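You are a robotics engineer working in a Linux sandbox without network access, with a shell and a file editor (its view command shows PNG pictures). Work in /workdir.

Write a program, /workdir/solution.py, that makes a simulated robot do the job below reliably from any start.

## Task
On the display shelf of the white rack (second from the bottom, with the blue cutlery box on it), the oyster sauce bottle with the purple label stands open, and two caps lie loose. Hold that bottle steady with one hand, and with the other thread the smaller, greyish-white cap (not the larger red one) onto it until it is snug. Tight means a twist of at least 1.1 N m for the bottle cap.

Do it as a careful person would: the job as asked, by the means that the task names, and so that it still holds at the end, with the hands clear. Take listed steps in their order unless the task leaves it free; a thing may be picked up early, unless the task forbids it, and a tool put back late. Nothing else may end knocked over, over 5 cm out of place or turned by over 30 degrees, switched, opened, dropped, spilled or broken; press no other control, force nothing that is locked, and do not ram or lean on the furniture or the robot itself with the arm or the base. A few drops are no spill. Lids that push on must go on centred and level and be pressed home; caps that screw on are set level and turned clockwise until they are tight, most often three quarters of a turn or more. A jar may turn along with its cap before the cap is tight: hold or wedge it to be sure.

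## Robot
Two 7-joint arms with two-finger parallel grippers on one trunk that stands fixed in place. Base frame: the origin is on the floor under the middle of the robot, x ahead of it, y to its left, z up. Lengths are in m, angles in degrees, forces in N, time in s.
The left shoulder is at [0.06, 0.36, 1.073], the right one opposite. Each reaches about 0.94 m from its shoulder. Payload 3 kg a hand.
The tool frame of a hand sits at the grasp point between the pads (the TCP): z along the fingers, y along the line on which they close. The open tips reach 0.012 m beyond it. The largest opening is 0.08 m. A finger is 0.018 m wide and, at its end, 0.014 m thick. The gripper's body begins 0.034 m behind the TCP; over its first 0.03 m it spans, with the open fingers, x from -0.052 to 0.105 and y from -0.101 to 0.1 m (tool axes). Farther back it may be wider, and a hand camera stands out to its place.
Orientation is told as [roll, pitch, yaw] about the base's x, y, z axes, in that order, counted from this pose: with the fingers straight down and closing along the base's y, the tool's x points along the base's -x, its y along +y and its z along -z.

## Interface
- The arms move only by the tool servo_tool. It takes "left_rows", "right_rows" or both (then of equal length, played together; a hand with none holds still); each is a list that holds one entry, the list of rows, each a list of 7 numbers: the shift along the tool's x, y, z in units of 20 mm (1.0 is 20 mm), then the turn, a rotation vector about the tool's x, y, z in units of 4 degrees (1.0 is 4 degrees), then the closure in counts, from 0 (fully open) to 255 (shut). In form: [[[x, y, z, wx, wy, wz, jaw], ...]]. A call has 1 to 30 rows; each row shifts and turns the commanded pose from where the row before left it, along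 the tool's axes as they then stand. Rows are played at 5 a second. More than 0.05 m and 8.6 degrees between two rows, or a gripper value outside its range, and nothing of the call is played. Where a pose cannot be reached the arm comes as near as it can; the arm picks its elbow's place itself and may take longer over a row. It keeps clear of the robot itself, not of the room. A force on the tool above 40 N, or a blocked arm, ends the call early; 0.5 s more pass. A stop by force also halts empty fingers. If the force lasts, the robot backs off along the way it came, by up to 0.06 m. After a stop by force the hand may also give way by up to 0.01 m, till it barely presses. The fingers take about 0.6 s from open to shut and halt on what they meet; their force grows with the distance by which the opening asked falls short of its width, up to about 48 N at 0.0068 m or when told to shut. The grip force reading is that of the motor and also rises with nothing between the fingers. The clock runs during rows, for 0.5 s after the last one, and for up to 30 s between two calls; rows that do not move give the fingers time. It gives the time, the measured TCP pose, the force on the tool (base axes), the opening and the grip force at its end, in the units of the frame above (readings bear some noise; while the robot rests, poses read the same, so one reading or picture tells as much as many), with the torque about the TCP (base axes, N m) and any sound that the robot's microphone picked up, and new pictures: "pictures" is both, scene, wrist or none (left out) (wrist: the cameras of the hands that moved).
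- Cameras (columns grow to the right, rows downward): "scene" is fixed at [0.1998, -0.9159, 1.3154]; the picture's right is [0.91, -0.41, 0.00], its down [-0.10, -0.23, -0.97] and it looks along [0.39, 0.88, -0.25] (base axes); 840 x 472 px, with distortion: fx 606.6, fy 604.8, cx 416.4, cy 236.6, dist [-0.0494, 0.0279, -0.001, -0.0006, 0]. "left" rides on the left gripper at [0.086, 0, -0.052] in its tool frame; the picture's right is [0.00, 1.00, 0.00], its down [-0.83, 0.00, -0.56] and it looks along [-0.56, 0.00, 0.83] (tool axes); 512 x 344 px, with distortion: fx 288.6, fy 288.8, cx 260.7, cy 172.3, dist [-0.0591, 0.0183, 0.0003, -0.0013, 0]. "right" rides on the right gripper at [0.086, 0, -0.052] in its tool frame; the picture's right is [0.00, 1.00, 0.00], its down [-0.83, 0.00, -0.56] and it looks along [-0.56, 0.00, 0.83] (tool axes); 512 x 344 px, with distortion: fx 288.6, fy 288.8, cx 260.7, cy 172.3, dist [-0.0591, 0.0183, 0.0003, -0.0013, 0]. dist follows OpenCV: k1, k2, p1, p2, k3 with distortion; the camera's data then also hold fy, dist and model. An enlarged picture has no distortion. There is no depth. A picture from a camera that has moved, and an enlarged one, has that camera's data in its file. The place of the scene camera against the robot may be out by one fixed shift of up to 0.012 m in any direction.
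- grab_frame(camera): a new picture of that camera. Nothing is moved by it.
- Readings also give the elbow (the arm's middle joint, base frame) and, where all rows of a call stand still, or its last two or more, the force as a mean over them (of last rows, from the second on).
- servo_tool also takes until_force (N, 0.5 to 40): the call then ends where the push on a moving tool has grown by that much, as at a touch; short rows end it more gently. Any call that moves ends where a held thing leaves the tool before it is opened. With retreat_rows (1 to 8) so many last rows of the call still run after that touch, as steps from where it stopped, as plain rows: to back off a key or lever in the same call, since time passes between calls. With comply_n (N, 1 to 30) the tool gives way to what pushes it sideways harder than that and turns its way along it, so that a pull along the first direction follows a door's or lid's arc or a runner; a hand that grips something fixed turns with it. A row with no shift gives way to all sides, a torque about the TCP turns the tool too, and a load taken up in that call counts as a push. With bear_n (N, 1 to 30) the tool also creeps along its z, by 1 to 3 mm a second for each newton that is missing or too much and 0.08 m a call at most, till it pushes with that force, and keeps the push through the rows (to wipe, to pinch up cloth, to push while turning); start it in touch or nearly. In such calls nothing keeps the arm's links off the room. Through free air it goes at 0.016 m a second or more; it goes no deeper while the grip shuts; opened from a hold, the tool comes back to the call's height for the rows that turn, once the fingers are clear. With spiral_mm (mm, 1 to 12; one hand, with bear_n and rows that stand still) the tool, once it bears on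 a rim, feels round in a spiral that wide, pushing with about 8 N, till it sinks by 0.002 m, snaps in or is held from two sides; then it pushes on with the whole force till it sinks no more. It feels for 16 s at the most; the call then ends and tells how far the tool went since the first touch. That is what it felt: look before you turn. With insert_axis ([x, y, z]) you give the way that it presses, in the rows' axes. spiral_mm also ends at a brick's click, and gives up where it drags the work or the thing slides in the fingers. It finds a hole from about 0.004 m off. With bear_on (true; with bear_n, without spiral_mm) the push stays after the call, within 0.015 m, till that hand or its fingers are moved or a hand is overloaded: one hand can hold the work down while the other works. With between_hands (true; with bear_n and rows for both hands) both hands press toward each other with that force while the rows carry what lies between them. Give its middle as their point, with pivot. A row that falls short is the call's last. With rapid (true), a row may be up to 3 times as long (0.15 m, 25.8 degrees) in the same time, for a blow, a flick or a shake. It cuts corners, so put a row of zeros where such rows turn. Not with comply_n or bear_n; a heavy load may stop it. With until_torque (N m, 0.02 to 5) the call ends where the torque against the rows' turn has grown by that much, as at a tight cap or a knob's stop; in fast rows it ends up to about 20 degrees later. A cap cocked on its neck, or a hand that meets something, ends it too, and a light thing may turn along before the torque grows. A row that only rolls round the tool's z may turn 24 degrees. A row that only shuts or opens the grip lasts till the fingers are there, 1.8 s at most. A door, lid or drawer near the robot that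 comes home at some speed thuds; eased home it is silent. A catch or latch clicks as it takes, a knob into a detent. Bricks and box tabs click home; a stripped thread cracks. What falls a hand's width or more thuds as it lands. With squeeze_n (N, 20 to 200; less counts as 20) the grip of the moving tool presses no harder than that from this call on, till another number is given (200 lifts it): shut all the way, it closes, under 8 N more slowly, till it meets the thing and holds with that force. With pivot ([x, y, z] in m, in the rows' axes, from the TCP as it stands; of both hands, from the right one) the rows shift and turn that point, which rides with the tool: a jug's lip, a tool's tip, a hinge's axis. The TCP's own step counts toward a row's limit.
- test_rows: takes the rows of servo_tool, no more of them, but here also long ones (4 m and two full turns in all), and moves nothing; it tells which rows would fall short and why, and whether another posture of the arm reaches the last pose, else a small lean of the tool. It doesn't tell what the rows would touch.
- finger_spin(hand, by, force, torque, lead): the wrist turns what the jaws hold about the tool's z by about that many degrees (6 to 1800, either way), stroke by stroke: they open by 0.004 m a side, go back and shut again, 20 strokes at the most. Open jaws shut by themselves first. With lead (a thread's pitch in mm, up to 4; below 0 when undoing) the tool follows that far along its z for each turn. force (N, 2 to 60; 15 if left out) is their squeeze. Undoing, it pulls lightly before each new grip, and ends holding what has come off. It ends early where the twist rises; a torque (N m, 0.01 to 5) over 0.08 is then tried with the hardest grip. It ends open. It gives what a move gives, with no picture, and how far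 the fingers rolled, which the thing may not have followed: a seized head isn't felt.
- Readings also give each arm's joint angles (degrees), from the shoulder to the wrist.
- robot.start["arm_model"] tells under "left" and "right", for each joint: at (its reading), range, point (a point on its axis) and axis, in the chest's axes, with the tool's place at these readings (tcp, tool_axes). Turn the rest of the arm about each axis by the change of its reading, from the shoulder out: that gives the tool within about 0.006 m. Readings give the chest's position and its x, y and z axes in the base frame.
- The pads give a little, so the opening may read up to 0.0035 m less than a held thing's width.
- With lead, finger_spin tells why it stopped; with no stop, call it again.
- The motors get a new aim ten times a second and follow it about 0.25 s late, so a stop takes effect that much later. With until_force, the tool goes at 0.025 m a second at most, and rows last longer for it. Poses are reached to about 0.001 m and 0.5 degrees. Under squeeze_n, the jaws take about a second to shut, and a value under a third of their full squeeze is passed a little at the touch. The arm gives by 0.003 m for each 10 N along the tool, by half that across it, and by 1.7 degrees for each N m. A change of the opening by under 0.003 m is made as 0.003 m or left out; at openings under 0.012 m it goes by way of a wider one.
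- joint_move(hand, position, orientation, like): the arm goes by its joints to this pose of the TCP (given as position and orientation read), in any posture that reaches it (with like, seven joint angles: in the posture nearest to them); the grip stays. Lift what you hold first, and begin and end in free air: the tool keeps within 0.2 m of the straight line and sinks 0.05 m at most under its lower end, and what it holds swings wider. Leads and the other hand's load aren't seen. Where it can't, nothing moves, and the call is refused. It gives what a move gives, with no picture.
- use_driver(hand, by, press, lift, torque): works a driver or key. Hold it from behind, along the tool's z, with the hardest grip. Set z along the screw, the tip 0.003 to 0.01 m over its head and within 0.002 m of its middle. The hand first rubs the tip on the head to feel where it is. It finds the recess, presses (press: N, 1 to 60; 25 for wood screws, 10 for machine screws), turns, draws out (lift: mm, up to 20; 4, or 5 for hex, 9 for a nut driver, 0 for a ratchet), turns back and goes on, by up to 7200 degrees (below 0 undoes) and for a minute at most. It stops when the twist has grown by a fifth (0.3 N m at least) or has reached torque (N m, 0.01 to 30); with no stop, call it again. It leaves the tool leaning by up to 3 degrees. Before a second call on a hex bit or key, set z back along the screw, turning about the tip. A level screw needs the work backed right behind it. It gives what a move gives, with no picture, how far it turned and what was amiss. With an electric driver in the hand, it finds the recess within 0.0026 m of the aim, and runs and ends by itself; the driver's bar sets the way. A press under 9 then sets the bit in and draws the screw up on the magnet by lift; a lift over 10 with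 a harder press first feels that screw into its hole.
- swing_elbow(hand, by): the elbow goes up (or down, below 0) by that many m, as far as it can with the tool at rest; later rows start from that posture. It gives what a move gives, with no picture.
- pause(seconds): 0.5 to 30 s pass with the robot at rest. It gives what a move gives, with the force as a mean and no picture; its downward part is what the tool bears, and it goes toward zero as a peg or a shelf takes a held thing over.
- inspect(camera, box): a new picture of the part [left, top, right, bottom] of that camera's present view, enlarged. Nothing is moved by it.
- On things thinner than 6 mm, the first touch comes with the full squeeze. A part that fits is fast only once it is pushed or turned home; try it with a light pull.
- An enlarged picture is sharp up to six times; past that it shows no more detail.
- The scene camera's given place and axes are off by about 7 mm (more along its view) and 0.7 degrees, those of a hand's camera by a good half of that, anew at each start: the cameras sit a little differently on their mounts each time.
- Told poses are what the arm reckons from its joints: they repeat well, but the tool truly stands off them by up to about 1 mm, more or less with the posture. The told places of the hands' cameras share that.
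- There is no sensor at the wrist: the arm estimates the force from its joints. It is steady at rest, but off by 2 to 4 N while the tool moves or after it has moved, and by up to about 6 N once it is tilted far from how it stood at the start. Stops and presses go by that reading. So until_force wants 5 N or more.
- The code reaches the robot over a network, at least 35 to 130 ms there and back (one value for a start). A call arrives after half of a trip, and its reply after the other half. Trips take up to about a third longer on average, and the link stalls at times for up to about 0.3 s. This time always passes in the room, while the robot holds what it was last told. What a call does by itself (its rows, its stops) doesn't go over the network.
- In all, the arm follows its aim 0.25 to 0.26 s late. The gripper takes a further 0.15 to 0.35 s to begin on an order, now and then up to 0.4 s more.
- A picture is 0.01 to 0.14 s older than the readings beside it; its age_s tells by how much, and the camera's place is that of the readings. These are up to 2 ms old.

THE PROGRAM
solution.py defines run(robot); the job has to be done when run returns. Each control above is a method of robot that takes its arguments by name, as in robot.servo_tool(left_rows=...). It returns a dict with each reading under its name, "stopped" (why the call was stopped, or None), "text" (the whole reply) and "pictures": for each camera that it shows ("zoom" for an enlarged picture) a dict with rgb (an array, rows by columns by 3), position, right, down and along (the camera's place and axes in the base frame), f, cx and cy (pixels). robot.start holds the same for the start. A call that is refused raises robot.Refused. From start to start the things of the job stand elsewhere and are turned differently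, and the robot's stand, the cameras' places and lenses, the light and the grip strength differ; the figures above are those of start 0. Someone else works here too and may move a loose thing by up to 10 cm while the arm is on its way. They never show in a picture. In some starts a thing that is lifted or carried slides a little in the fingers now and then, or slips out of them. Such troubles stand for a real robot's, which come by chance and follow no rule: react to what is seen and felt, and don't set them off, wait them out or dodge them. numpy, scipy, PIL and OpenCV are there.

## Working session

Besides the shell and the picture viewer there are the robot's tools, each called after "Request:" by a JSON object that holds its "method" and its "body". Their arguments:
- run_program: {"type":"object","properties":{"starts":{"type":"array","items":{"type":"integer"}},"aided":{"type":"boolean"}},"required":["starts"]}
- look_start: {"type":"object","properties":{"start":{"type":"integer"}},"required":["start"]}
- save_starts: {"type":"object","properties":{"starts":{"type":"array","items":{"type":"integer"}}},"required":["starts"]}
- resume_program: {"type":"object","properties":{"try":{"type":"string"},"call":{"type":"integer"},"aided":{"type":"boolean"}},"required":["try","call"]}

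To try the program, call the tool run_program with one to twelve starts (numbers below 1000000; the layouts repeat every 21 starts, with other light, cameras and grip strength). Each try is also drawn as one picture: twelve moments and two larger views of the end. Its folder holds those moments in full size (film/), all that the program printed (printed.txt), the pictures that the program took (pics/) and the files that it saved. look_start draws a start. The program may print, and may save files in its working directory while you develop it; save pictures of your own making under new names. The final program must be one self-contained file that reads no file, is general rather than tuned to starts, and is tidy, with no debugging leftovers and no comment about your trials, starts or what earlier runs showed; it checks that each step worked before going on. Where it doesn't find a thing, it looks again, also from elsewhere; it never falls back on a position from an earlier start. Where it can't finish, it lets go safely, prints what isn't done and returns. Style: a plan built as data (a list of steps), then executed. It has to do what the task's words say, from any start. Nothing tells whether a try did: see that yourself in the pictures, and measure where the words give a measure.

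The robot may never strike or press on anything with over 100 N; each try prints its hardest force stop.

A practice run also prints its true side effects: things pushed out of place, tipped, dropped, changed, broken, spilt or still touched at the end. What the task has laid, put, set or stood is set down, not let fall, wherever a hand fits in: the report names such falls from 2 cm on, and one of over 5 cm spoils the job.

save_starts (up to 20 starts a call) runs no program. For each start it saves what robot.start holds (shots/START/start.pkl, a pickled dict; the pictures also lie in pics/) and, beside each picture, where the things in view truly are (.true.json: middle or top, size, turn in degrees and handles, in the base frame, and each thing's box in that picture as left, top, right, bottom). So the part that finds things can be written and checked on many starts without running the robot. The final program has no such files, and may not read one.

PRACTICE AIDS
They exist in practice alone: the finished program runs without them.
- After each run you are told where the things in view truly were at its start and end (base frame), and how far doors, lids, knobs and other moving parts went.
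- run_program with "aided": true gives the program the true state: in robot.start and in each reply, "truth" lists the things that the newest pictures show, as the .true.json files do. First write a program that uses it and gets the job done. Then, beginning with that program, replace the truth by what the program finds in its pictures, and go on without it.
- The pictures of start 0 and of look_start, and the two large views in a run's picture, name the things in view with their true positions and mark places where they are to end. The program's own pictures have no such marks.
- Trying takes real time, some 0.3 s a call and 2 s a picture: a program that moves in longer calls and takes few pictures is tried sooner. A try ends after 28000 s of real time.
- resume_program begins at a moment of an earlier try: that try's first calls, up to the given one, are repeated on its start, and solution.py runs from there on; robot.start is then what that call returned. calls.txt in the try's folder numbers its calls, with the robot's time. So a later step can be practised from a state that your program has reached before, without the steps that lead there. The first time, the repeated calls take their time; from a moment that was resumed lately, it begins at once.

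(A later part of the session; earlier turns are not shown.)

View /workdir/dev/wrist_14.png

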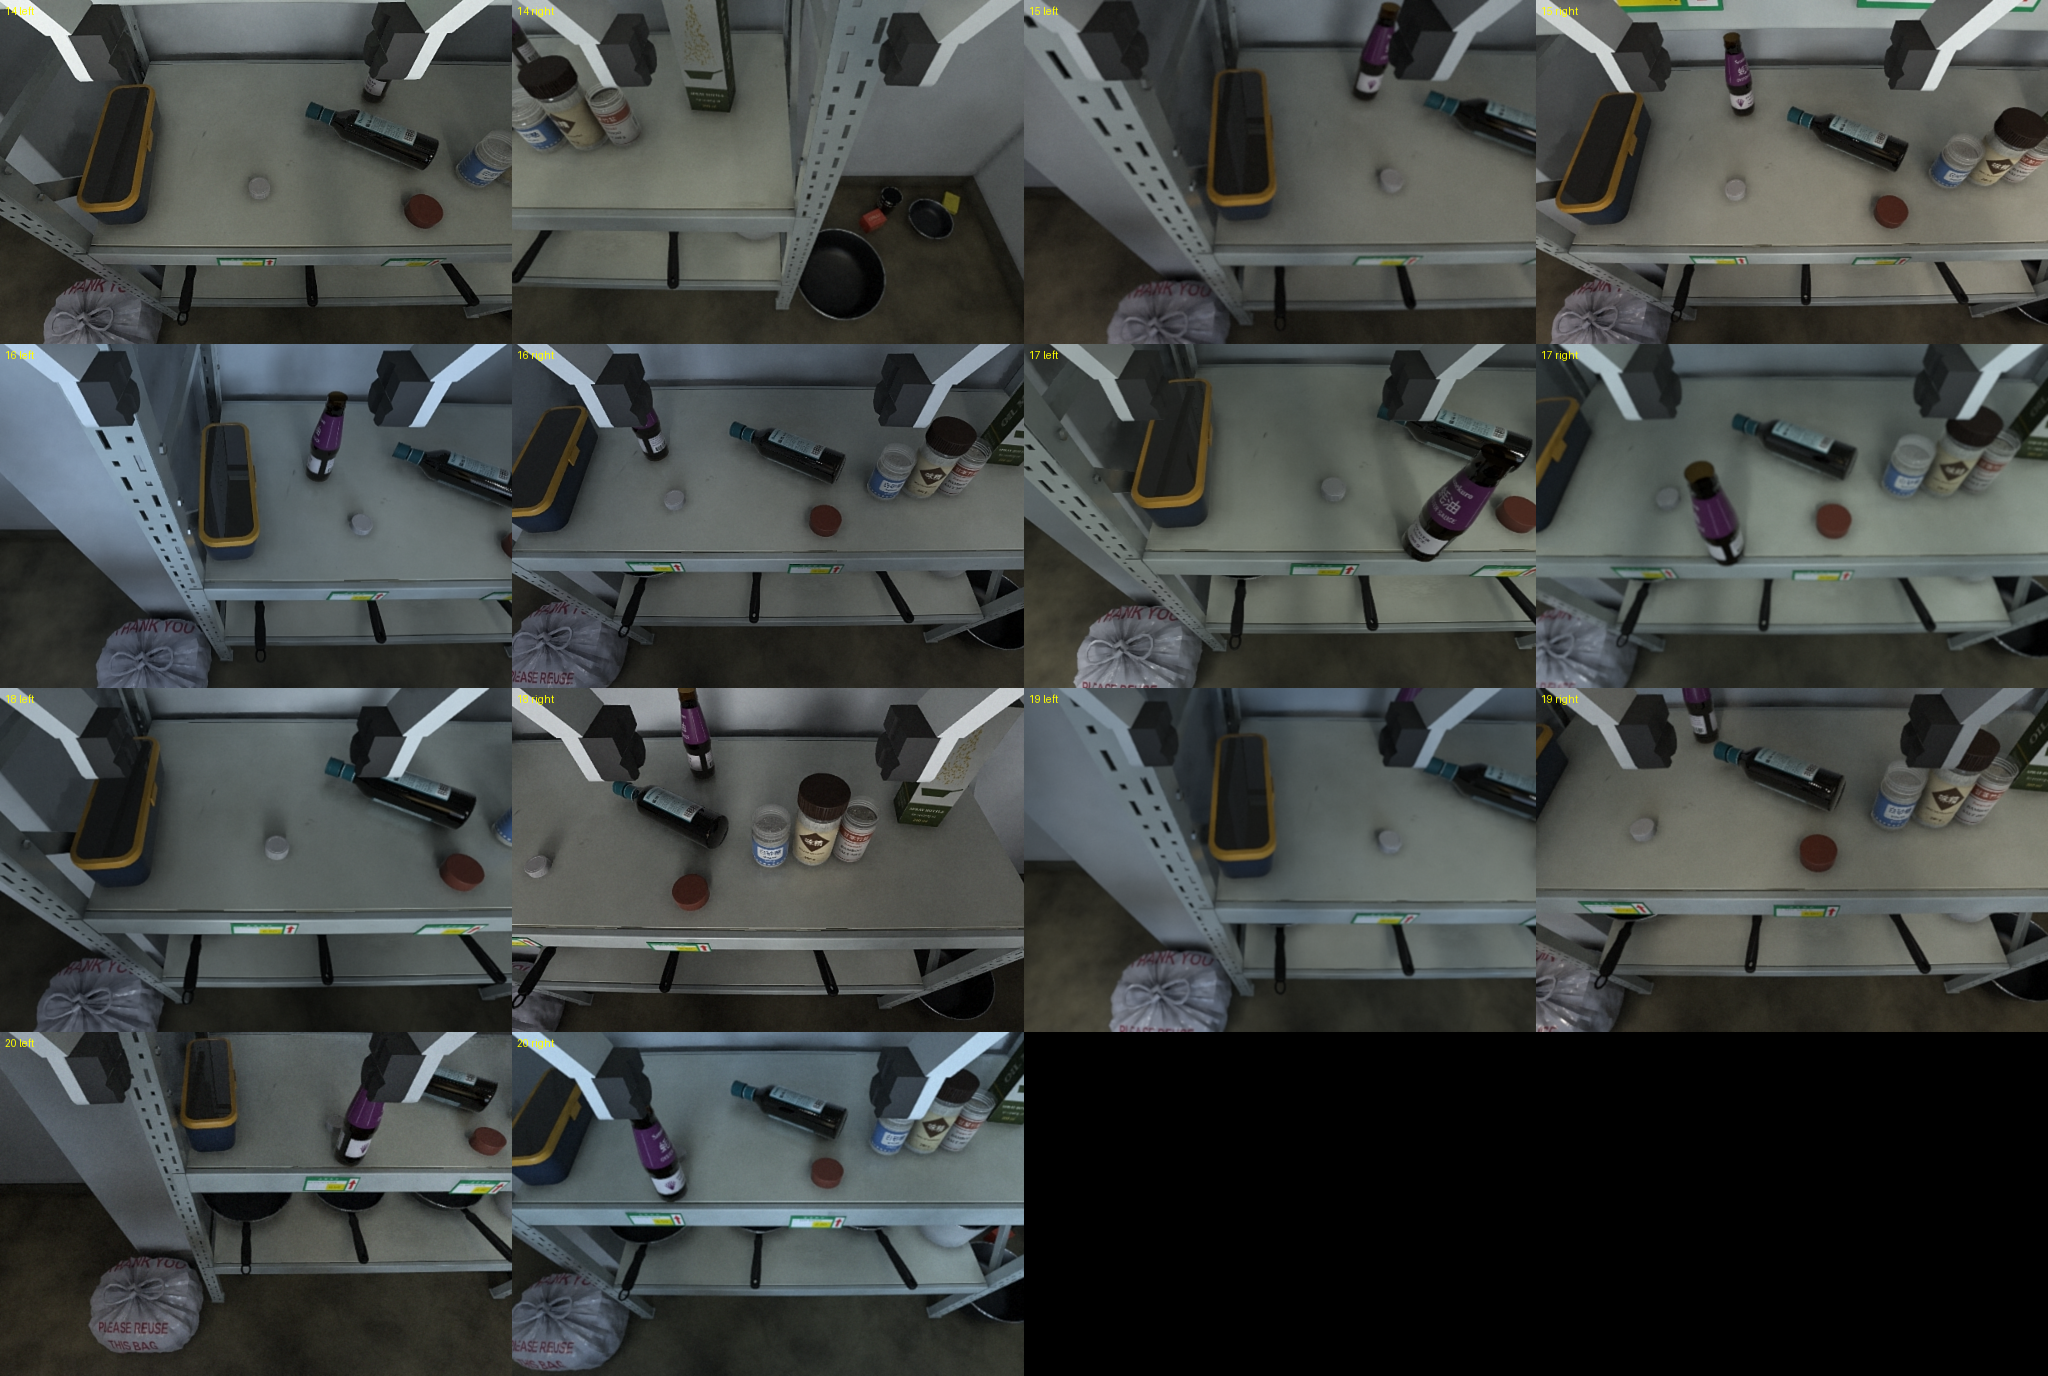

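```bash
cd /workdir; cat > dev/ortho.py <<'E'
import pickle, numpy as np, json, cv2
from PIL import Image, ImageDraw
lay=json.load(open('dev/layouts.json'))
lay['10']=dict(yaw=0,front=0.497,capv=0.03); lay['14']=dict(yaw=0,front=0.447,capv=0.08)
def proj(p,P):
    d=P-p['position']; z=d@p['along']; x=d@p['right']/z; y=d@p['down']/z
    k1,k2,p1,p2,k3=p.get('dist',np.zeros(5)); r2=x*x+y*y; f=1+k1*r2+k2*r2*r2
    xd=x*f+2*p1*x*y+p2*(r2+2*x*x); yd=y*f+p1*(r2+2*y*y)+2*p2*x*y
    u=p['f']*xd+p['cx']; v=p.get('fy',p['f'])*yd+p['cy']
    u[z<0.02]=-1e4
    return u,v
def view(s,c,plane,val,res=0.0015,rng=None):
    st=pickle.load(open(f'shots/{s}/start.pkl','rb')); l=lay[str(s)]
    a=np.radians(l['yaw']); U=np.array([np.cos(a),np.sin(a),0]); V=np.array([-U[1],U[0],0]); Z=np.array([0,0,1.]); O=U*l['front']+V*l['capv']
    if plane=='z':
        h=np.arange(0.4,-0.95,-res); w=np.arange(0.5,-0.06,-res); P=O+h[None,:,None]*V+w[:,None,None]*U+val*Z
    elif plane=='u':
        h=np.arange(0.4,-0.95,-res); w=np.arange(1.3,0.7,-res); P=O+h[None,:,None]*V+w[:,None,None]*Z+val*U
    u,v=proj(st['pictures'][c],P)
    im=cv2.remap(st['pictures'][c]['rgb'],u.astype('f4'),v.astype('f4'),cv2.INTER_CUBIC)
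    im=Image.fromarray(np.clip(im*1.5,0,255).astype('u1')); d=ImageDraw.Draw(im)
    for t in np.arange(-0.9,0.41,0.1):
        x=(h[0]-t)/res
        d.text((x+2,2),'%.1f'%t,fill=(255,255,0))
        for q in np.arange(np.ceil(w[-1]*10)/10,w[0]+.01,0.1):
            y=(w[0]-q)/res; d.line([x-3,y,x+3,y],fill=(255,255,0)); d.line([x,y-3,x,y+3],fill=(255,255,0))
            if t>0.39: d.text((x+4,y+2),'%.1f'%q,fill=(0,255,255))
    return im
if __name__=='__main__':
    ims=[view(14,'left','z',0.8),view(18,'right','z',0.8),view(14,'right','z',0.8),view(14,'scene','u',0.0),view(5,'scene','u',0.0),view(0,'scene','u',0.0)]
    W=Image.new('RGB',(1800,1200))
    for i,im in enumerate(ims): W.paste(im,((i//3)*900,(i%3)*400))
    W.save('dev/ortho.png')
    json.dump(lay,open('dev/layouts.json','w'))
E
python3 dev/ortho.py
```

```text
(no output)
```

View /workdir/dev/ortho.png

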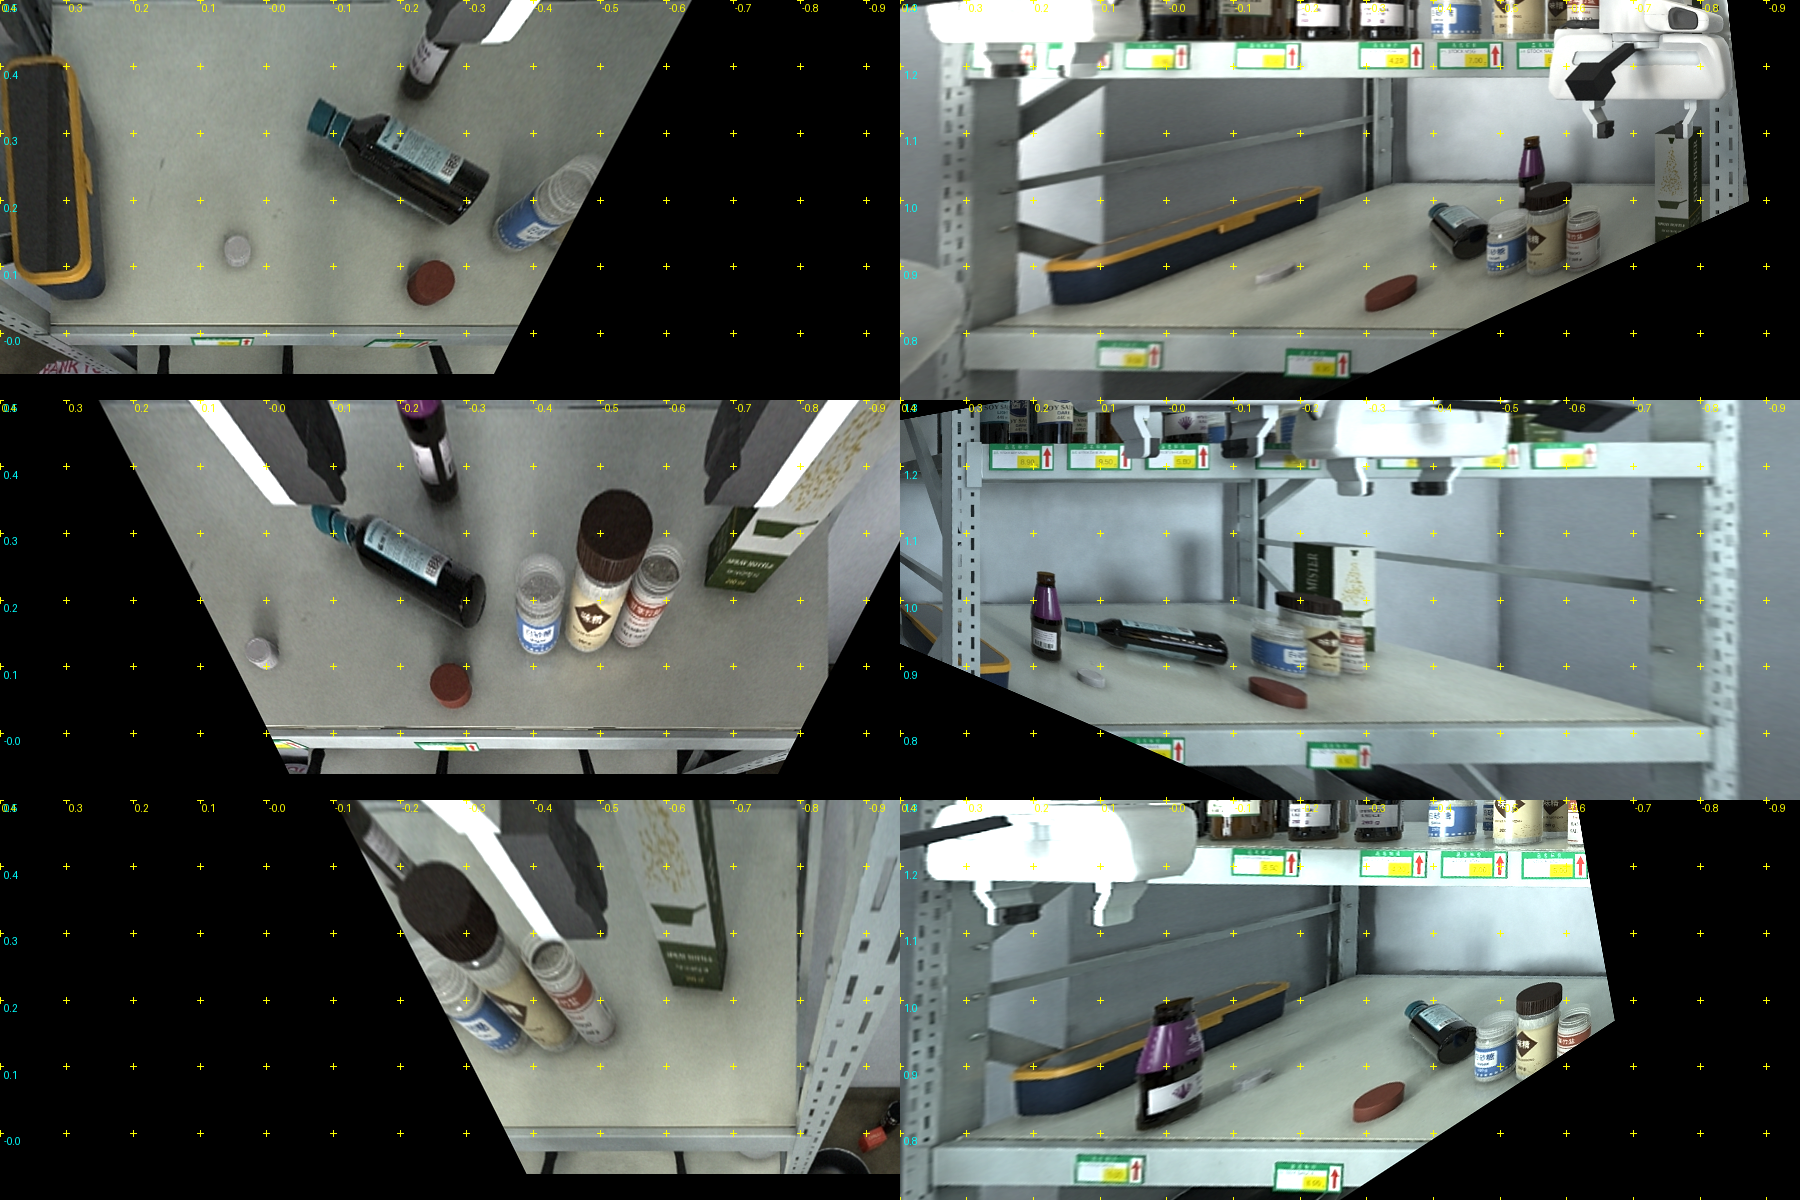

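```bash
cd /workdir; cat > dev/kin.py <<'E'
import numpy as np
from scipy.spatial.transform import Rotation as Rot
R0=np.diag([-1.,1,-1])
def rot_of(rpy): return Rot.from_euler('xyz',rpy,degrees=True).as_matrix()@R0
def rpy_of(R): return Rot.from_matrix(R@R0.T).as_euler('xyz',degrees=True)
def Rz(a):
    c,s=np.cos(a),np.sin(a); return np.array([[c,-s,0],[s,c,0],[0,0,1.]])
def Ry(a):
    c,s=np.cos(a),np.sin(a); return np.array([[c,0,s],[0,1,0],[-s,0,c]])
def fk(hand,qd):
    """readings (deg) -> tcp, R, frames"""
    m=1 if hand=='right' else -1
    q=np.radians(qd)
    S=np.array([.06,-.36*m,1.073])
    R1=Rz(m*q[0]); R2=R1@Ry(q[1]); R3=R2@Rz(m*q[2])
    E=S+R3@[.0825,0,.316]
    R4=R3@Ry(q[3]); W=E+R4@[-.0825,0,.384]
    R5=R4@Rz(m*q[4]); R6=R5@Ry(q[5])
    F=W+R6@[-.088,0,0]
    R7=R6@Rz(m*q[6])
    P=F+R7[:,2]*.207
    pts=[S,S,S,E,W,W,F]; ax=[m*R1[:,2],R1[:,1],m*R3[:,2],R3[:,1],m*R5[:,2],R5[:,1],m*R7[:,2]]
    return P,R7,pts,ax
def jac(hand,qd):
    P,R,pts,ax=fk(hand,qd)
    return P,R,np.array([np.r_[np.cross(a,P-p),a] for p,a in zip(pts,ax)]).T
LO=np.array([-164,-99,-164,6,-164,-33,-209.]);HI=np.array([164,99,164,174,164,179,119.])
def ik(hand,P,R,q0,n=100):
    q=np.array(q0,float)
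    for i in range(n):
        p,r,J=jac(hand,q)
        e=np.r_[P-p,Rot.from_matrix(R@r.T).as_rotvec()]
        if np.linalg.norm(e)<1e-5: break
        dq=J.T@np.linalg.solve(J@J.T+1e-4*np.eye(6),e)
        dq*=min(1,.3/np.abs(dq).max())
        q=np.clip(q+np.degrees(dq),LO,HI)
    return q,np.linalg.norm(e)
def tool(yaw,pitch,camup=True):
    """z along heading yaw, pitched down by pitch"""
    y,p=np.radians([yaw,pitch])
    z=np.array([np.cos(y)*np.cos(p),np.sin(y)*np.cos(p),-np.sin(p)])
    x=np.array([np.cos(y)*np.sin(p),np.sin(y)*np.sin(p),np.cos(p)])*(1 if camup else -1)
    return np.c_[x,np.cross(z,x),z]
if __name__=='__main__':
    import pickle
    for s in (0,2,14):
        st=pickle.load(open(f'shots/{s}/start.pkl','rb'))
        for h in ('left','right'):
            m=st['arm_model'][h]
            P,R,pts,ax=fk(h,m['at'])
            print(np.round(P-st[h+'_position'],4),np.round(rpy_of(R),2),st[h+'_orientation'],np.round(pts[3]-st[h+'_elbow'],4),np.abs(np.array(ax)-m['axis']).max().round(4))
    rng=np.random.default_rng(0)
    for h,P,R in [('right',[.6,-.2,.9],tool(15,0)),('left',[.6,.2,.9],tool(-15,0))]:
        sols=[]
        for k in range(60):
            q,e=ik(h,np.array(P),R,rng.uniform(LO,HI))
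            if e<1e-4 and abs(q[0])<90: sols.append(q)
        for q in sorted(sols,key=lambda q:q[6]): 
            f=fk(h,q); print(h,q.round(),f[2][3].round(2),f[2][4].round(2))
E
python3 dev/kin.py
```

```text
[0.     0.0002 0.0002] [ 0.01 -0.03 -0.04] [0.0, 0.0, -0.1] [-0.0002 -0.0005 -0.0003] 0.0001
[ 0.0001  0.0003 -0.0001] [-0.   -0.02 -0.01] [0.0, 0.0, 0.0] [-0.      0.0002  0.0001] 0.0001
[-0.0002 -0.0001  0.    ] [-0.03 -0.03  0.02] [0.0, 0.0, 0.0] [-0.0002  0.0001  0.0006] 0.0001
[-0.0001 -0.      0.    ] [0.01 0.01 0.01] [0.0, 0.0, 0.0] [-0.0003 -0.0002 -0.0003] 0.0002
[ 0.0001 -0.      0.    ] [ 0.04  0.06 -0.04] [0.0, 0.1, 0.0] [-0.0003 -0.0004 -0.0004] 0.0001
[ 0.0001 -0.0001 -0.0001] [-0.02 -0.01  0.02] [0.0, 0.0, 0.0] [ 0.0003 -0.      0.0004] 0.0001
right [-75.  88.  68. 142. 152.  56. -71.] [ 0.22 -0.65  1.05] [ 0.42 -0.33  0.93]
right [-73.  83.  67. 142. 153.  57. -67.] [ 0.23 -0.64  1.08] [ 0.42 -0.33  0.93]
right [  81.   39.  -55.  145. -164.   71.   27.] [ 0.16 -0.14  1.29] [ 0.39 -0.22  0.98]
right [  82.   39.  -56.  145. -164.   71.   28.] [ 0.16 -0.14  1.29] [ 0.39 -0.21  0.98]
right [  88.   46.  -60.  145. -161.   69.   34.] [ 0.14 -0.11  1.26] [ 0.39 -0.21  0.97]
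left [-79.  99.  67. 141. 151.  50. -81.] [0.19 0.65 0.99] [0.42 0.34 0.91]
left [-77.  94.  68. 141. 152.  53. -76.] [0.21 0.65 1.02] [0.42 0.34 0.92]
left [-77.  93.  68. 141. 152.  53. -76.] [0.21 0.65 1.02] [0.42 0.34 0.92]
left [-68.  71.  66. 143. 156.  63. -57.] [0.25 0.62 1.14] [0.42 0.32 0.95]
```

```bash
cd /workdir; cat >> dev/kin.py <<'E'
E
python3 - <<'E'
src=open('/workdir/dev/kin.py').read().split("if __name__")[0]
src+='''
def ik_all(hand,P,R,q7s=np.arange(-205,116,5.)):
    m=1 if hand=='right' else -1
    S=np.array([.06,-.36*m,1.073]); out=[]
    l1,l2=np.hypot(.0825,.316),np.hypot(.0825,.384); al=np.arctan(.0825/.316)+np.arctan(.0825/.384)
    for q7 in np.radians(q7s):
        R6=R@Rz(-m*q7); W=P-.207*R[:,2]+.088*R6[:,0]
        c=(np.sum((W-S)**2)-l1*l1-l2*l2)/(2*l1*l2)
        if abs(c)>1: continue
        q4=al+np.arccos(c)
        s4=-(Ry(-q4)@[.0825,0,.316]+[-.0825,0,.384]); s6=R6.T@(S-W)
        r=np.hypot(s6[0],s6[2])
        if abs(s4[2])>r: continue
        for sg in (1,-1):
            q6=(np.arctan2(-s6[0],s6[2])+sg*np.arccos(s4[2]/r)+np.pi/2)%(2*np.pi)-np.pi/2
            tx=np.cos(q6)*s6[0]+np.sin(q6)*s6[2]
            a5=(np.arctan2(0,s4[0])-np.arctan2(s6[1],tx)+np.pi)%(2*np.pi)-np.pi
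            R3=R6@Ry(-q6)@Rz(-a5)@Ry(-q4)
            for s2 in (1,-1):
                q2=s2*np.arccos(np.clip(R3[2,2],-1,1))
                a1=np.arctan2(s2*R3[1,2],s2*R3[0,2]); a3=np.arctan2(s2*R3[2,1],-s2*R3[2,0])
                q=np.degrees([m*a1,q2,m*a3,q4,m*a5,q6,q7])
                if (q>=LO).all() and (q<=HI).all(): out.append(q)
    return np.array(out).reshape(-1,7)
def rows_to(P0,Ra,P1,Rb,jaw,step=.02,ang=6.,n=None):
    rv=Rot.from_matrix(Ra.T@Rb).as_rotvec()
    n=n or max(1,int(np.ceil(max(np.linalg.norm(P1-P0)/step,np.degrees(np.linalg.norm(rv))/ang))))
    rows=[]
    for i in range(n):
        Ri=Ra@Rot.from_rotvec(rv*i/n).as_matrix()
        rows.append([*map(float,Ri.T@(P1-P0)/n/.02),*map(float,np.degrees(rv)/n/4),jaw])
    return rows
'''
open('/workdir/dev/kin.py','w').write(src)
E
cd dev; python3 - <<'E'
from kin import *
for P,R in [([.6,-.2,.9],tool(15,0)),([.8,-.1,.96],tool(20,15)),([.72,-.1,.81],tool(20,70))]:
    Q=ik_all('right',np.array(P),R,np.arange(-205,116,15.))
    print(P)
    for q in Q:
        f=fk('right',q); assert np.linalg.norm(f[0]-P)<1e-6
        if q[1]>0: print(q.round(),f[2][3].round(2),f[2][4].round(2))
E
cd ..; cat dev/kin.py > solution.py; cat >> solution.py <<'E'
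import pickle
def run(robot):
    st=robot.start; log=[]
    def pose(h): return np.array(st[h+'_position']),rot_of(st[h+'_orientation'])
    def go(h,P,R,chunk=2,tag=''):
        nonlocal st
        rows=rows_to(*pose(h),np.array(P,float),R,0)
        for i in range(0,len(rows),chunk):
            q0=st[h+'_joint angles']
            st=robot.servo_tool(**{h+'_rows':[rows[i:i+chunk]]})
            log.append((tag,h,q0,st[h+'_joint angles'],rows[i:i+chunk]))
        print(tag,st[h+'_position'],np.round(np.array(st[h+'_position'])-P,4),st[h+'_joint angles'],st[h+'_elbow'],st['stopped'],st['clock'],st[h+'_contact_force'])
    print([m for m in dir(robot) if not m.startswith('_')])
    r=robot.test_rows(right_rows=[[[0,0,1,0,0,0,0],[-30,0,0,0,0,0,0]]]); print(r)
    r=robot.test_rows(right_rows=[[[0,0,1,0,0,0,0],[1,0,0,0,0,0,0]]]); print(r)
    go('right',[.5,-.3,1.0],tool(0,90,False),tag='down')
    print(st['text'])
    go('right',[.5,-.3,1.0],tool(90,90,False),tag='yaw90')
    go('right',[.5,-.3,1.0],tool(0,90,False),tag='yaw0')
    for k in range(2):
        q0=st['right_joint angles']
        st=robot.servo_tool(right_rows=[[[0,0,0,0,0,0,0]]*10]); print('still',st['right_joint angles'])
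    st=robot.swing_elbow(hand='right',by=-0.1); print(st['text'])
    st=robot.servo_tool(right_rows=[[[0,0,0,0,0,0,0]]*10]); print('still',st['right_joint angles'])
    go('right',[.6,-.3,1.0],tool(0,90,False),tag='fwd')
    go('right',[.5,-.3,1.0],tool(0,90,False),tag='back')
    R=tool(15,10); P=np.array([.55,-.25,.96])
    Q=ik_all('right',P,R); Q=Q[Q[:,1]>0]; q=Q[np.argmin(np.abs(Q[:,6]+70))]; print('want',q.round())
    st=robot.joint_move(hand='right',position=P.tolist(),orientation=rpy_of(R).tolist(),like=q.tolist()); print(st['text'])
    go('right',[.68,-.2,.96],R,tag='in')
    robot.grab_frame(camera='scene')
    go('right',[.55,-.25,.96],R,tag='out')
    go('right',[.5,-.15,.9],tool(60,0),tag='side')
    robot.grab_frame(camera='scene')
    go('right',[.45,-.0,.9],tool(90,0),tag='side2')
    go('left',[.36,.0,1.15],tool(0,90,False),tag='leftlook')
    robot.grab_frame(camera='scene');robot.grab_frame(camera='left')
    pickle.dump(log,open('log.pkl','wb'))
E
```

```text
[0.6, -0.2, 0.9]
[-74.  86.  67. 142. 153.  56. -70.] [ 0.22 -0.64  1.06] [ 0.42 -0.33  0.93]
[-67.  69.  66. 144. 157.  64. -55.] [ 0.25 -0.61  1.16] [ 0.42 -0.32  0.95]
[-58.  52.  62. 145. 162.  70. -40.] [ 0.27 -0.55  1.24] [ 0.41 -0.31  0.97]
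[  89.   48.  -61.  145. -160.   68.   35.] [ 0.14 -0.1   1.26] [ 0.39 -0.2   0.97]
[  99.   65.  -66.  143. -155.   61.   50.] [ 0.09 -0.05  1.18] [ 0.38 -0.19  0.96]
[ 106.   82.  -68.  141. -152.   54.   65.] [ 0.04 -0.03  1.08] [ 0.38 -0.18  0.94]
[ 112.   99.  -68.  139. -150.   46.   80.] [ 0.01 -0.05  0.99] [ 0.38 -0.17  0.92]
[0.8, -0.1, 0.96]
[0.72, -0.1, 0.81]
[  44.   46.  -22.  101.   40.   19. -205.] [ 0.28 -0.19  1.24] [ 0.57 -0.11  0.98]
[  31.   43.   -9.  103.   17.   14. -190.] [ 0.3  -0.23  1.25] [ 0.57 -0.14  0.97]
[  20.   43.    1.  104.   -4.   14. -175.] [ 0.32 -0.26  1.25] [ 0.58 -0.16  0.97]
[   9.   44.   12.  103.  -26.   16. -160.] [ 0.33 -0.3   1.24] [ 0.59 -0.18  0.98]
[  -6.   48.   28.  100.  -51.   22. -145.] [ 0.35 -0.35  1.23] [ 0.61 -0.19  0.98]
```

Request:
{"method": "run_program", "body": {"starts": [0], "aided": true}}

```text
start 0: the program crashed; ended at 39 s after 34 calls; force stops 0; side effects: none; picture: runs/003_start0/film.png
truly, at the start (base frame, m): oyster sauce bottle middle [0.799, 0.056, 0.89], turned 28.0 degrees; magnetic price tag middle [0.747, -0.154, 1.215], turned -90.0 degrees; magnetic price tag middle [0.747, -0.34, 1.215], turned -90.0 degrees; oyster sauce bottle middle [0.833, -0.221, 1.326], turned -89.0 degrees; oyster sauce bottle middle [0.836, -0.108, 1.326], turned -100.0 degrees; sugar jar middle [0.838, -0.341, 1.283], turned -88.0 degrees; magnetic price tag middle [0.747, -0.458, 1.215], turned -90.0 degrees; jar lid middle [0.838, -0.341, 1.324], turned -88.0 degrees; bottle cap middle [0.833, -0.221, 1.413], turned -89.0 degrees; bottle cap middle [0.836, -0.108, 1.413], turned -100.0 degrees; rice vinegar bottle middle [0.834, 0.01, 1.357], turned -77.0 degrees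; msg seasoning jar middle [0.833, -0.458, 1.307], turned -85.0 degrees; oyster sauce bottle middle [0.945, -0.104, 1.326], turned -90.0 degrees; sugar jar middle [0.948, -0.338, 1.283], turned -90.0 degrees; jar lid middle [0.833, -0.458, 1.368], turned -85.0 degrees; jar lid middle [0.948, -0.338, 1.324], turned -90.0 degrees
truly, at the end (base frame, m): oyster sauce bottle middle [0.799, 0.056, 0.89], turned 28.0 degrees; magnetic price tag middle [0.747, -0.34, 1.215], turned -90.0 degrees; magnetic price tag middle [0.747, -0.232, 0.762], turned -90.0 degrees; magnetic price tag middle [0.747, -0.154, 1.215], turned -90.0 degrees; magnetic price tag middle [0.747, -0.458, 1.215], turned -90.0 degrees; jar lid middle [0.82, -0.25, 0.81], turned -90.0 degrees; magnetic price tag middle [0.747, 0.014, 1.215], turned -90.0 degrees; jar lid middle [0.9, -0.376, 0.888], turned -92.0 degrees; magnetic price tag middle [0.747, -0.576, 1.215], turned -90.0 degrees; light soy sauce bottle middle [0.835, 0.246, 1.357], turned -77.0 degrees; sugar jar middle [0.838, -0.341, 1.283], turned -88.0 degrees; jar lid middle [0.908, -0.449, 0.932], turned -104.0 degrees; sugar jar middle [0.9, -0.376, 0.847], turned -92.0 degrees; dark soy sauce bottle middle [0.838, 0.134, 1.357], turned -89.0 degrees
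0001, -0.0, 1.0731]
chest axes: [[1.0, 0.0, 0.0001], [0.0, 1.0, -0.0001], [-0.0001, 0.0001, 1.0]]
yaw90 [0.4999, -0.3, 0.9993] [-0.0001  0.     -0.0007] [16.8, -12.3, -9.0, 143.7, -2.6, 48.6, -80.2] [0.075, -0.3689, 1.3991] None 14.7 [-2.2, -0.1, -0.1]
yaw0 [0.5001, -0.3002, 0.9996] [ 0.0001 -0.0002 -0.0004] [7.4, -12.2, 0.4, 143.8, 0.1, 48.4, 7.7] [0.0729, -0.3581, 1.399] None 22.8 [-0.5, 0.8, -1.4]
still [7.4, -12.2, 0.4, 143.8, 0.1, 48.4, 7.5]
still [7.4, -12.2, 0.4, 143.8, 0.1, 48.4, 7.5]
clock: 30.8
left_position: [0.4643, 0.2618, 1.1174]
left_orientation: [0.0, 0.0, 0.0]
left_contact_force: [1.7, 0.0, -0.2]
left_torque: [0.21, 0.24, 0.0]
left_finger_gap: 0.0799
left_grip_force: 0.0
left_joint angles: [5.1, -25.2, 7.6, 137.3, 3.5, 67.7, 10.6]
left_elbow: [-0.001, 0.3551, 1.394]
right_position: [0.4996, -0.3003, 0.9998]
right_orientation: [0.0, -0.1, 0.2]
right_contact_force: [-1.1, -0.9, -0.8]
right_torque: [0.19, -0.25, -0.02]
right_finger_gap: 0.0799
right_grip_force: 0.1
right_joint angles: [-71.9, -49.7, 73.7, 139.8, 51.6, 69.1, -30.6]
right_elbow: [0.0649, -0.1212, 1.295]
chest position: [0.0, 0.0001, 1.0731]
chest axes: [[1.0, 0.0001, 0.0], [-0.0001, 1.0, -0.0001], [0.0, 0.0001, 1.0]]
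still [-71.9, -49.6, 73.7, 139.8, 51.5, 69.0, -30.5]
fwd [0.5992, -0.3006, 1.0001] [-0.0008 -0.0006  0.0001] [-93.9, -45.1, 89.7, 121.2, 49.4, 68.8, -27.5] [0.157, -0.143, 1.2959] None 36.5 [-2.0, 1.2, 1.6]
back [0.5009, -0.2991, 0.9998] [ 0.0009  0.0009 -0.0002] [-71.8, -49.1, 73.8, 139.6, 51.2, 68.6, -29.7] [0.0648, -0.123, 1.2971] None 39.4 [0.4, 0.1, 1.3]
Traceback (most recent call last):
  File "solution.py", line 103, in run
    Q=ik_all('right',P,R); Q=Q[Q[:,1]>0]; q=Q[np.argmin(np.abs(Q[:,6]+70))]; print('want',q.round())
                                              ~~~~~~~~~^^^^^^^^^^^^^^^^^^^
ValueError: attempt to get argmin of an empty sequence
```

```bash
cd /workdir; ls runs/003_start0 runs/003_start0/*/ | head -40; head -c 2500 runs/003_start0/printed.txt; cat runs/003_start0/calls.txt | head -8 | cut -c1-200
```

```text
runs/003_start0:
calls.txt
film
film.png
pics
printed.txt
solution.py

runs/003_start0/film/:
00_0s.png
01_5s.png
02_5s.png
03_11s.png
04_16s.png
05_21s.png
06_21s.png
07_28s.png
08_33s.png
09_39s.png
10_39s.png
11_39s.png

runs/003_start0/pics/:
000_left.json
000_left.png
000_right.json
000_right.png
000_scene.json
000_scene.png
['Refused', 'start']
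{'stopped': None, 'text': 'right hand would fall short: row 2 (row 2: the arm is stretched; short by 0.402 m and 0.0 degrees; no clear posture reaches the last pose from here)', 'right hand would fall short': 'row 2 (row 2: the arm is stretched; short by 0.402 m and 0.0 degrees; no clear posture reaches the last pose from here)', 'truth': [{'name': 'oyster sauce bottle', 'centre': [0.799, 0.056, 0.89], 'size': [0.056, 0.054, 0.181], 'yaw': 28.0, 'tilt': 0, 'foot_top_z': [0.8, 0.981]}, {'name': 'magnetic price tag', 'centre': [0.747, -0.154, 1.215], 'size': [0.097, 0.04, 0.002], 'yaw': -90.0, 'tilt': 90, 'foot_top_z': [1.194, 1.236]}, {'name': 'magnetic price tag', 'centre': [0.747, -0.34, 1.215], 'size': [0.097, 0.04, 0.002], 'yaw': -90.0, 'tilt': 90, 'foot_top_z': [1.195, 1.235]}, {'name': 'oyster sauce bottle', 'centre': [0.833, -0.221, 1.326], 'size': [0.056, 0.054, 0.181], 'yaw': -89.0, 'tilt': 0, 'foot_top_z': [1.236, 1.417]}, {'name': 'oyster sauce bottle', 'centre': [0.836, -0.108, 1.326], 'size': [0.056, 0.054, 0.181], 'yaw': -100.0, 'tilt': 0, 'foot_top_z': [1.236, 1.417]}, {'name': 'sugar jar', 'centre': [0.838, -0.341, 1.283], 'size': [0.06, 0.06, 0.094], 'yaw': -88.0, 'tilt': 0, 'foot_top_z': [1.236, 1.329]}, {'name': 'magnetic price tag', 'centre': [0.747, -0.458, 1.215], 'size': [0.097, 0.04, 0.002], 'yaw': -90.0, 'tilt': 90, 'foot_top_z': [1.195, 1.235]}, {'name': 'jar lid', 'centre': [0.838, -0.341, 1.324], 'size': [0.058, 0.058, 0.017], 'yaw': -88.0, 'tilt': 0, 'foot_top_z': [1.316, 1.333]}, {'name': 'bottle cap', 'centre': [0.833, -0.221, 1.413], 'size': [0.038, 0.038, 0.014], 'yaw': -89.0, 'tilt': 0, 'foot_top_z': [1.406, 1.42]}, {'name': 'bottle cap', 'centre': [0.836, -0.108, 1.413], 'size': [0.038, 0.038, 0.014], 'yaw': -100.0, 'tilt': 0, 'foot_top_z':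 [1.406, 1.42]}, {'name': 'rice vinegar bottle', 'centre': [0.834, 0.01, 1.357], 'size': [0.064, 0.064, 0.243], 'yaw': -77.0, 'tilt': 0, 'foot_top_z': [1.236, 1.479]}, {'name': 'msg seasoning jar', 'centre': [0.833, -0.458, 1.307], 'size': [0.067, 0.067, 0.142], 'yaw': -85.0, 'tilt': 0, 'foot_top_z': [1.236, 1.377]}, {'name': 'oyster sauce bottle', 'centre': [0.945, -0.104, 1.326], 'size': [0.056, 0.054, 0.181], 'yaw': -90.0, 'tilt': 0, 'foot_top_z': [1.236, 1.417]}, {'name': 'sugar jar', 'centre': [0.948, -0.338, 1.283], 'size': [0.06, 0.06, 0.094], 'yaw': -90.0, 'tilt': 0, 'foot_top_z': [1.236, 1.329]}, {'name': 'jar lid', 'centre': [0.833, -0.458, 1.368], 'size': 1 0.1 s test_rows
2 0.2 s test_rows
3 1.2 s servo_tool
4 2.3 s servo_tool
5 3.3 s servo_tool
6 4.3 s servo_tool
7 5.3 s servo_tool
8 6.4 s servo_tool
```

```bash
cd /workdir; grep -v truth runs/003_start0/printed.txt | sed -n 2,3p; grep -o "'stopped': None, 'text': '[^']*'" runs/003_start0/printed.txt | tail -1; cat dev/kin.py > solution.py; cat >> solution.py <<'E'
import pickle
def run(robot):
    st=robot.start; log=[]
    def pose(h): return np.array(st[h+'_position']),rot_of(st[h+'_orientation'])
    def go(h,P,R,chunk=3,tag=''):
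        nonlocal st
        rows=rows_to(*pose(h),np.array(P,float),R,0)
        for i in range(0,len(rows),chunk):
            q0=st[h+'_joint angles']
            st=robot.servo_tool(**{h+'_rows':[rows[i:i+chunk]]})
            log.append((tag,h,q0,st[h+'_joint angles'],rows[i:i+chunk]))
            if st['stopped']: print(st['stopped'])
        print(tag,np.round(np.array(st[h+'_position'])-P,4),st[h+'_joint angles'],st[h+'_elbow'],st['stopped'],st['clock'],st[h+'_contact_force'])
        pickle.dump(log,open('log.pkl','wb'))
    def jm(h,P,R,q7):
        nonlocal st
        P=np.array(P)
        Q=ik_all(h,P,R); Q=Q[Q[:,1]>0]; q=Q[np.argmin(np.abs(Q[:,6]-q7))]; print('want',q.round())
        try: st=robot.joint_move(hand=h,position=P.tolist(),orientation=rpy_of(R).tolist(),like=q.tolist())
        except robot.Refused as e: print('refused',e)
        print('  got',st[h+'_joint angles'],st['clock'],st['stopped'],[k for k in st if k not in robot.start])
    go('right',[.45,-.3,1.0],tool(0,90,False),tag='down')
    jm('right',[.5,-.2,.95],tool(65,0),-70)
    robot.grab_frame(camera='scene')
    go('right',[.6,-.1,.95],tool(55,0),tag='in')
    go('right',[.68,-.05,.95],tool(45,0),tag='in2')
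    robot.grab_frame(camera='scene')
    go('right',[.5,-.1,.9],tool(70,0),tag='out')
    go('right',[.42,-.0,.9],tool(90,0),tag='side2')
    robot.grab_frame(camera='scene')
    go('left',[.40,.2,1.1],tool(0,90,False),tag='left')
    go('left',[.42,.08,1.05],tool(-90,90,False),tag='leftlook')
    robot.grab_frame(camera='scene');robot.grab_frame(camera='left')
    go('left',[.42,.25,1.0],tool(-90,90,False),tag='leftback')
    jm('left',[.42,.2,.9],tool(-90,0),-70)
    robot.grab_frame(camera='scene');robot.grab_frame(camera='left');robot.grab_frame(camera='right')
    go('left',[.42,.2,.95],tool(-90,-20),tag='l2')
    robot.grab_frame(camera='left')
    go('left',[.55,.1,.97],tool(-60,0),tag='l3')
    go('right',[.5,-.3,.97],tool(60,20),tag='r3')
    go('right',[.55,-.3,.97],tool(0,50),tag='r4')
    go('right',[.6,-.2,.97],tool(20,70),tag='r5')
    robot.grab_frame(camera='scene')
E
```

```text
down [0.5008, -0.2993, 1.0001] [0.0008 0.0007 0.0001] [8.1, -12.1, -0.2, 143.6, 0.0, 48.5, 7.9] [0.0741, -0.3581, 1.3989] None 6.4 [-0.8, 0.4, 0.3]
clock: 6.4
'stopped': None, 'text': 'every row is in reach'
```

Request:
{"method": "run_program", "body": {"starts": [0]}}

```text
start 0: the program ran to its end; ended at 69 s after 57 calls; force stops 0; side effects: none; picture: runs/004_start0/film.png
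truly, at the start (base frame, m): oyster sauce bottle middle [0.799, 0.056, 0.89], turned 28.0 degrees; magnetic price tag middle [0.747, -0.154, 1.215], turned -90.0 degrees; magnetic price tag middle [0.747, -0.34, 1.215], turned -90.0 degrees; oyster sauce bottle middle [0.833, -0.221, 1.326], turned -89.0 degrees; oyster sauce bottle middle [0.836, -0.108, 1.326], turned -100.0 degrees; sugar jar middle [0.838, -0.341, 1.283], turned -88.0 degrees; magnetic price tag middle [0.747, -0.458, 1.215], turned -90.0 degrees; jar lid middle [0.838, -0.341, 1.324], turned -88.0 degrees; bottle cap middle [0.833, -0.221, 1.413], turned -89.0 degrees; bottle cap middle [0.836, -0.108, 1.413], turned -100.0 degrees; rice vinegar bottle middle [0.834, 0.01, 1.357], turned -77.0 degrees; msg seasoning jar middle [0.833, -0.458, 1.307], turned -85.0 degrees; oyster sauce bottle middle [0.945, -0.104, 1.326], turned -90.0 degrees; sugar jar middle [0.948, -0.338, 1.283], turned -90.0 degrees; jar lid middle [0.833, -0.458, 1.368], turned -85.0 degrees; jar lid middle [0.948, -0.338, 1.324], turned -90.0 degrees
truly, at the end (base frame, m): oyster sauce bottle middle [0.799, 0.056, 0.89], turned 28.0 degrees; magnetic price tag middle [0.747, -0.232, 0.762], turned -90.0 degrees; magnetic price tag middle [0.747, 0.052, 0.772], turned -90.0 degrees; jar lid middle [0.82, -0.25, 0.81], turned -90.0 degrees; magnetic price tag middle [0.747, -0.154, 1.215], turned -90.0 degrees; magnetic price tag middle [0.747, -0.34, 1.215], turned -90.0 degrees; magnetic price tag middle [0.747, 0.132, 1.215], turned -90.0 degrees; magnetic price tag middle [0.747, 0.014, 1.215], turned -90.0 degrees; magnetic price tag middle [0.747, 0.25, 1.215], turned -90.0 degrees; jar lid middle [0.9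, -0.376, 0.888], turned -92.0 degrees; bottle cap middle [0.87, 0.03, 0.807], turned -90.0 degrees; magnetic price tag middle [0.747, -0.458, 1.215], turned -90.0 degrees; sugar jar middle [0.9, -0.376, 0.847], turned -92.0 degrees; jar lid middle [0.908, -0.449, 0.932], turned -104.0 degrees; msg seasoning jar middle [0.908, -0.449, 0.871], turned -104.0 degrees; sugar jar middle [0.838, -0.341, 1.283], turned -88.0 degrees
truly, parts that move: display cutlery box lid turns from 0 (shut) to 110 (open) degrees: -0 at the start, -0 to -0 on the way, -0 at the end
down [-0.0003  0.0012  0.0001] [8.8, -21.2, 0.1, 152.3, 0.1, 48.8, 8.9] [0.023, -0.366, 1.397] None 5.7 [0.8, -0.8, 1.3]
want [ -82.   98.   68.  129. -162.  -18. -130.]
solution.py:98: UserWarning: Gimbal lock detected. Setting third angle to zero since it is not possible to uniquely determine all angles.
  jm('right',[.5,-.2,.95],tool(65,0),-70)
  got [-93.8, 96.2, 76.0, 159.0, 22.1, -1.1, 52.5] 11.1 None []
in [-0.0008 -0.0004 -0.0007] [-61.0, 77.4, 79.2, 127.2, 125.1, 18.7, -29.7] [0.282, -0.5939, 1.1269] None 15.9 [2.1, -1.6, -1.1]
in2 [-0.0002  0.0004 -0.0001] [-44.7, 72.4, 73.4, 112.3, 142.6, 27.7, -38.4] [0.3351, -0.5211, 1.146] None 18.4 [0.8, -1.7, -2.5]
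out [ 0.0014  0.0011 -0.0006] [-67.6, 79.8, 74.9, 140.6, 93.3, 17.9, -8.1] [0.254, -0.6211, 1.1079] None 23.9 [3.0, -1.2, -2.1]
side2 [-0.0011 -0.0013  0.0002] [-53.1, 76.2, 74.3, 141.9, 79.0, 20.6, 6.9] [0.311, -0.562, 1.1271] None 27.3 [0.3, -1.0, -0.8]
left [ 0.0006  0.0004 -0.0006] [9.9, -32.9, 13.5, 145.4, 7.8, 66.8, 18.2] [-0.046, 0.3588, 1.3821] None 29.9 [1.2, 0.2, -1.1]
leftlook [-0.0005  0.      0.0007] [28.1, -14.5, 9.4, 137.6, 2.7, 56.9, -54.6] [0.0532, 0.348, 1.3991] None 36.9 [1.0, -1.0, -0.3]
leftback [-0.0007 -0.0002 -0.0013] [19.9, -24.7, -3.0, 155.5, -1.4, 49.1, -71.7] [0.0081, 0.3843, 1.3951] None 40.8 [1.5, -0.9, 1.4]
want [-52.  26.  43. 149.  74.  76.  15.]
solution.py:110: UserWarning: Gimbal lock detected. Setting third angle to zero since it is not possible to uniquely determine all angles.
  jm('left',[.42,.2,.9],tool(-90,0),-70)
  got [-50.7, 25.7, 41.3, 149.1, 74.6, 76.5, 15.0] 43.7 None []
l2 [-0.0001  0.0001  0.0001] [-54.7, 32.8, 41.7, 146.7, 73.0, 91.9, 13.2] [0.2341, 0.51, 1.3049] None 46.1 [0.8, 2.1, -2.0]
l3 [-0.0005 -0.0002  0.0002] [-42.8, 20.4, 57.0, 142.9, 126.0, 61.0, 9.5] [0.2191, 0.4131, 1.3541] None 50.3 [-1.0, 1.4, -3.1]
r3 [0.0008 0.0004 0.0004] [-106.9, 46.7, 98.3, 156.0, 69.7, 21.4, 40.1] [0.0742, -0.5959, 1.299] None 57.4 [-0.5, 1.8, -0.7]
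r4 [-0.004  -0.0014  0.0005] [-151.2, 0.9, 161.4, 135.5, 162.7, -2.4, 20.8] [0.1372, -0.3481, 1.39] None 63.0 [0.3, 0.5, 0.5]
r5 [-0.0201 -0.0434  0.0022] [-73.6, -43.5, 89.1, 140.2, 87.8, 36.5, 119.3] [0.0781, -0.1288, 1.3029] None 68.4 [0.8, -1.5, -1.2]
```

```bash
cd /workdir; ls runs/004_start0 runs/004_start0/pics | grep -v json | tr '\n' ' '; cat > dev/m.py <<'E'
import sys
from PIL import Image, ImageDraw
import numpy as np
def mont(files,out,cols=2,scale=1.0,gain=1.3):
    ims=[]
    for f in files:
        im=Image.open(f).convert('RGB')
        im=Image.fromarray(np.clip(np.asarray(im)*gain,0,255).astype('u1'))
        im=im.resize((int(im.width*scale),int(im.height*scale)),Image.LANCZOS); ImageDraw.Draw(im).text((3,3),f.split('/')[-1],fill=(255,255,0)); ims.append(im)
    w=max(i.width for i in ims); rows=[ims[i:i+cols] for i in range(0,len(ims),cols)]
    W=Image.new('RGB',(max(sum(i.width for i in r) for r in rows),sum(max(i.height for i in r) for r in rows))); y=0
    for r in rows:
        x=0
        for i in r: W.paste(i,(x,y)); x+=i.width
        y+=max(i.height for i in r)
    W.save(out)
if __name__=='__main__': mont(sys.argv[3:],'dev/m.png',int(sys.argv[1]),float(sys.argv[2]))
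E
python3 dev/m.py 2 1 $(ls runs/004_start0/pics/*scene.png | sed -n 2,6p) $(ls runs/004_start0/pics/*right.png | tail -1)
```

```text
runs/004_start0: calls.txt film film.png log.pkl pics printed.txt solution.py  runs/004_start0/pics: 000_left.png 000_right.png 000_scene.png 009_scene.png 016_scene.png 025_scene.png 035_scene.png 036_left.png 042_scene.png 043_left.png 044_right.png 047_left.png 067_scene.png 
```

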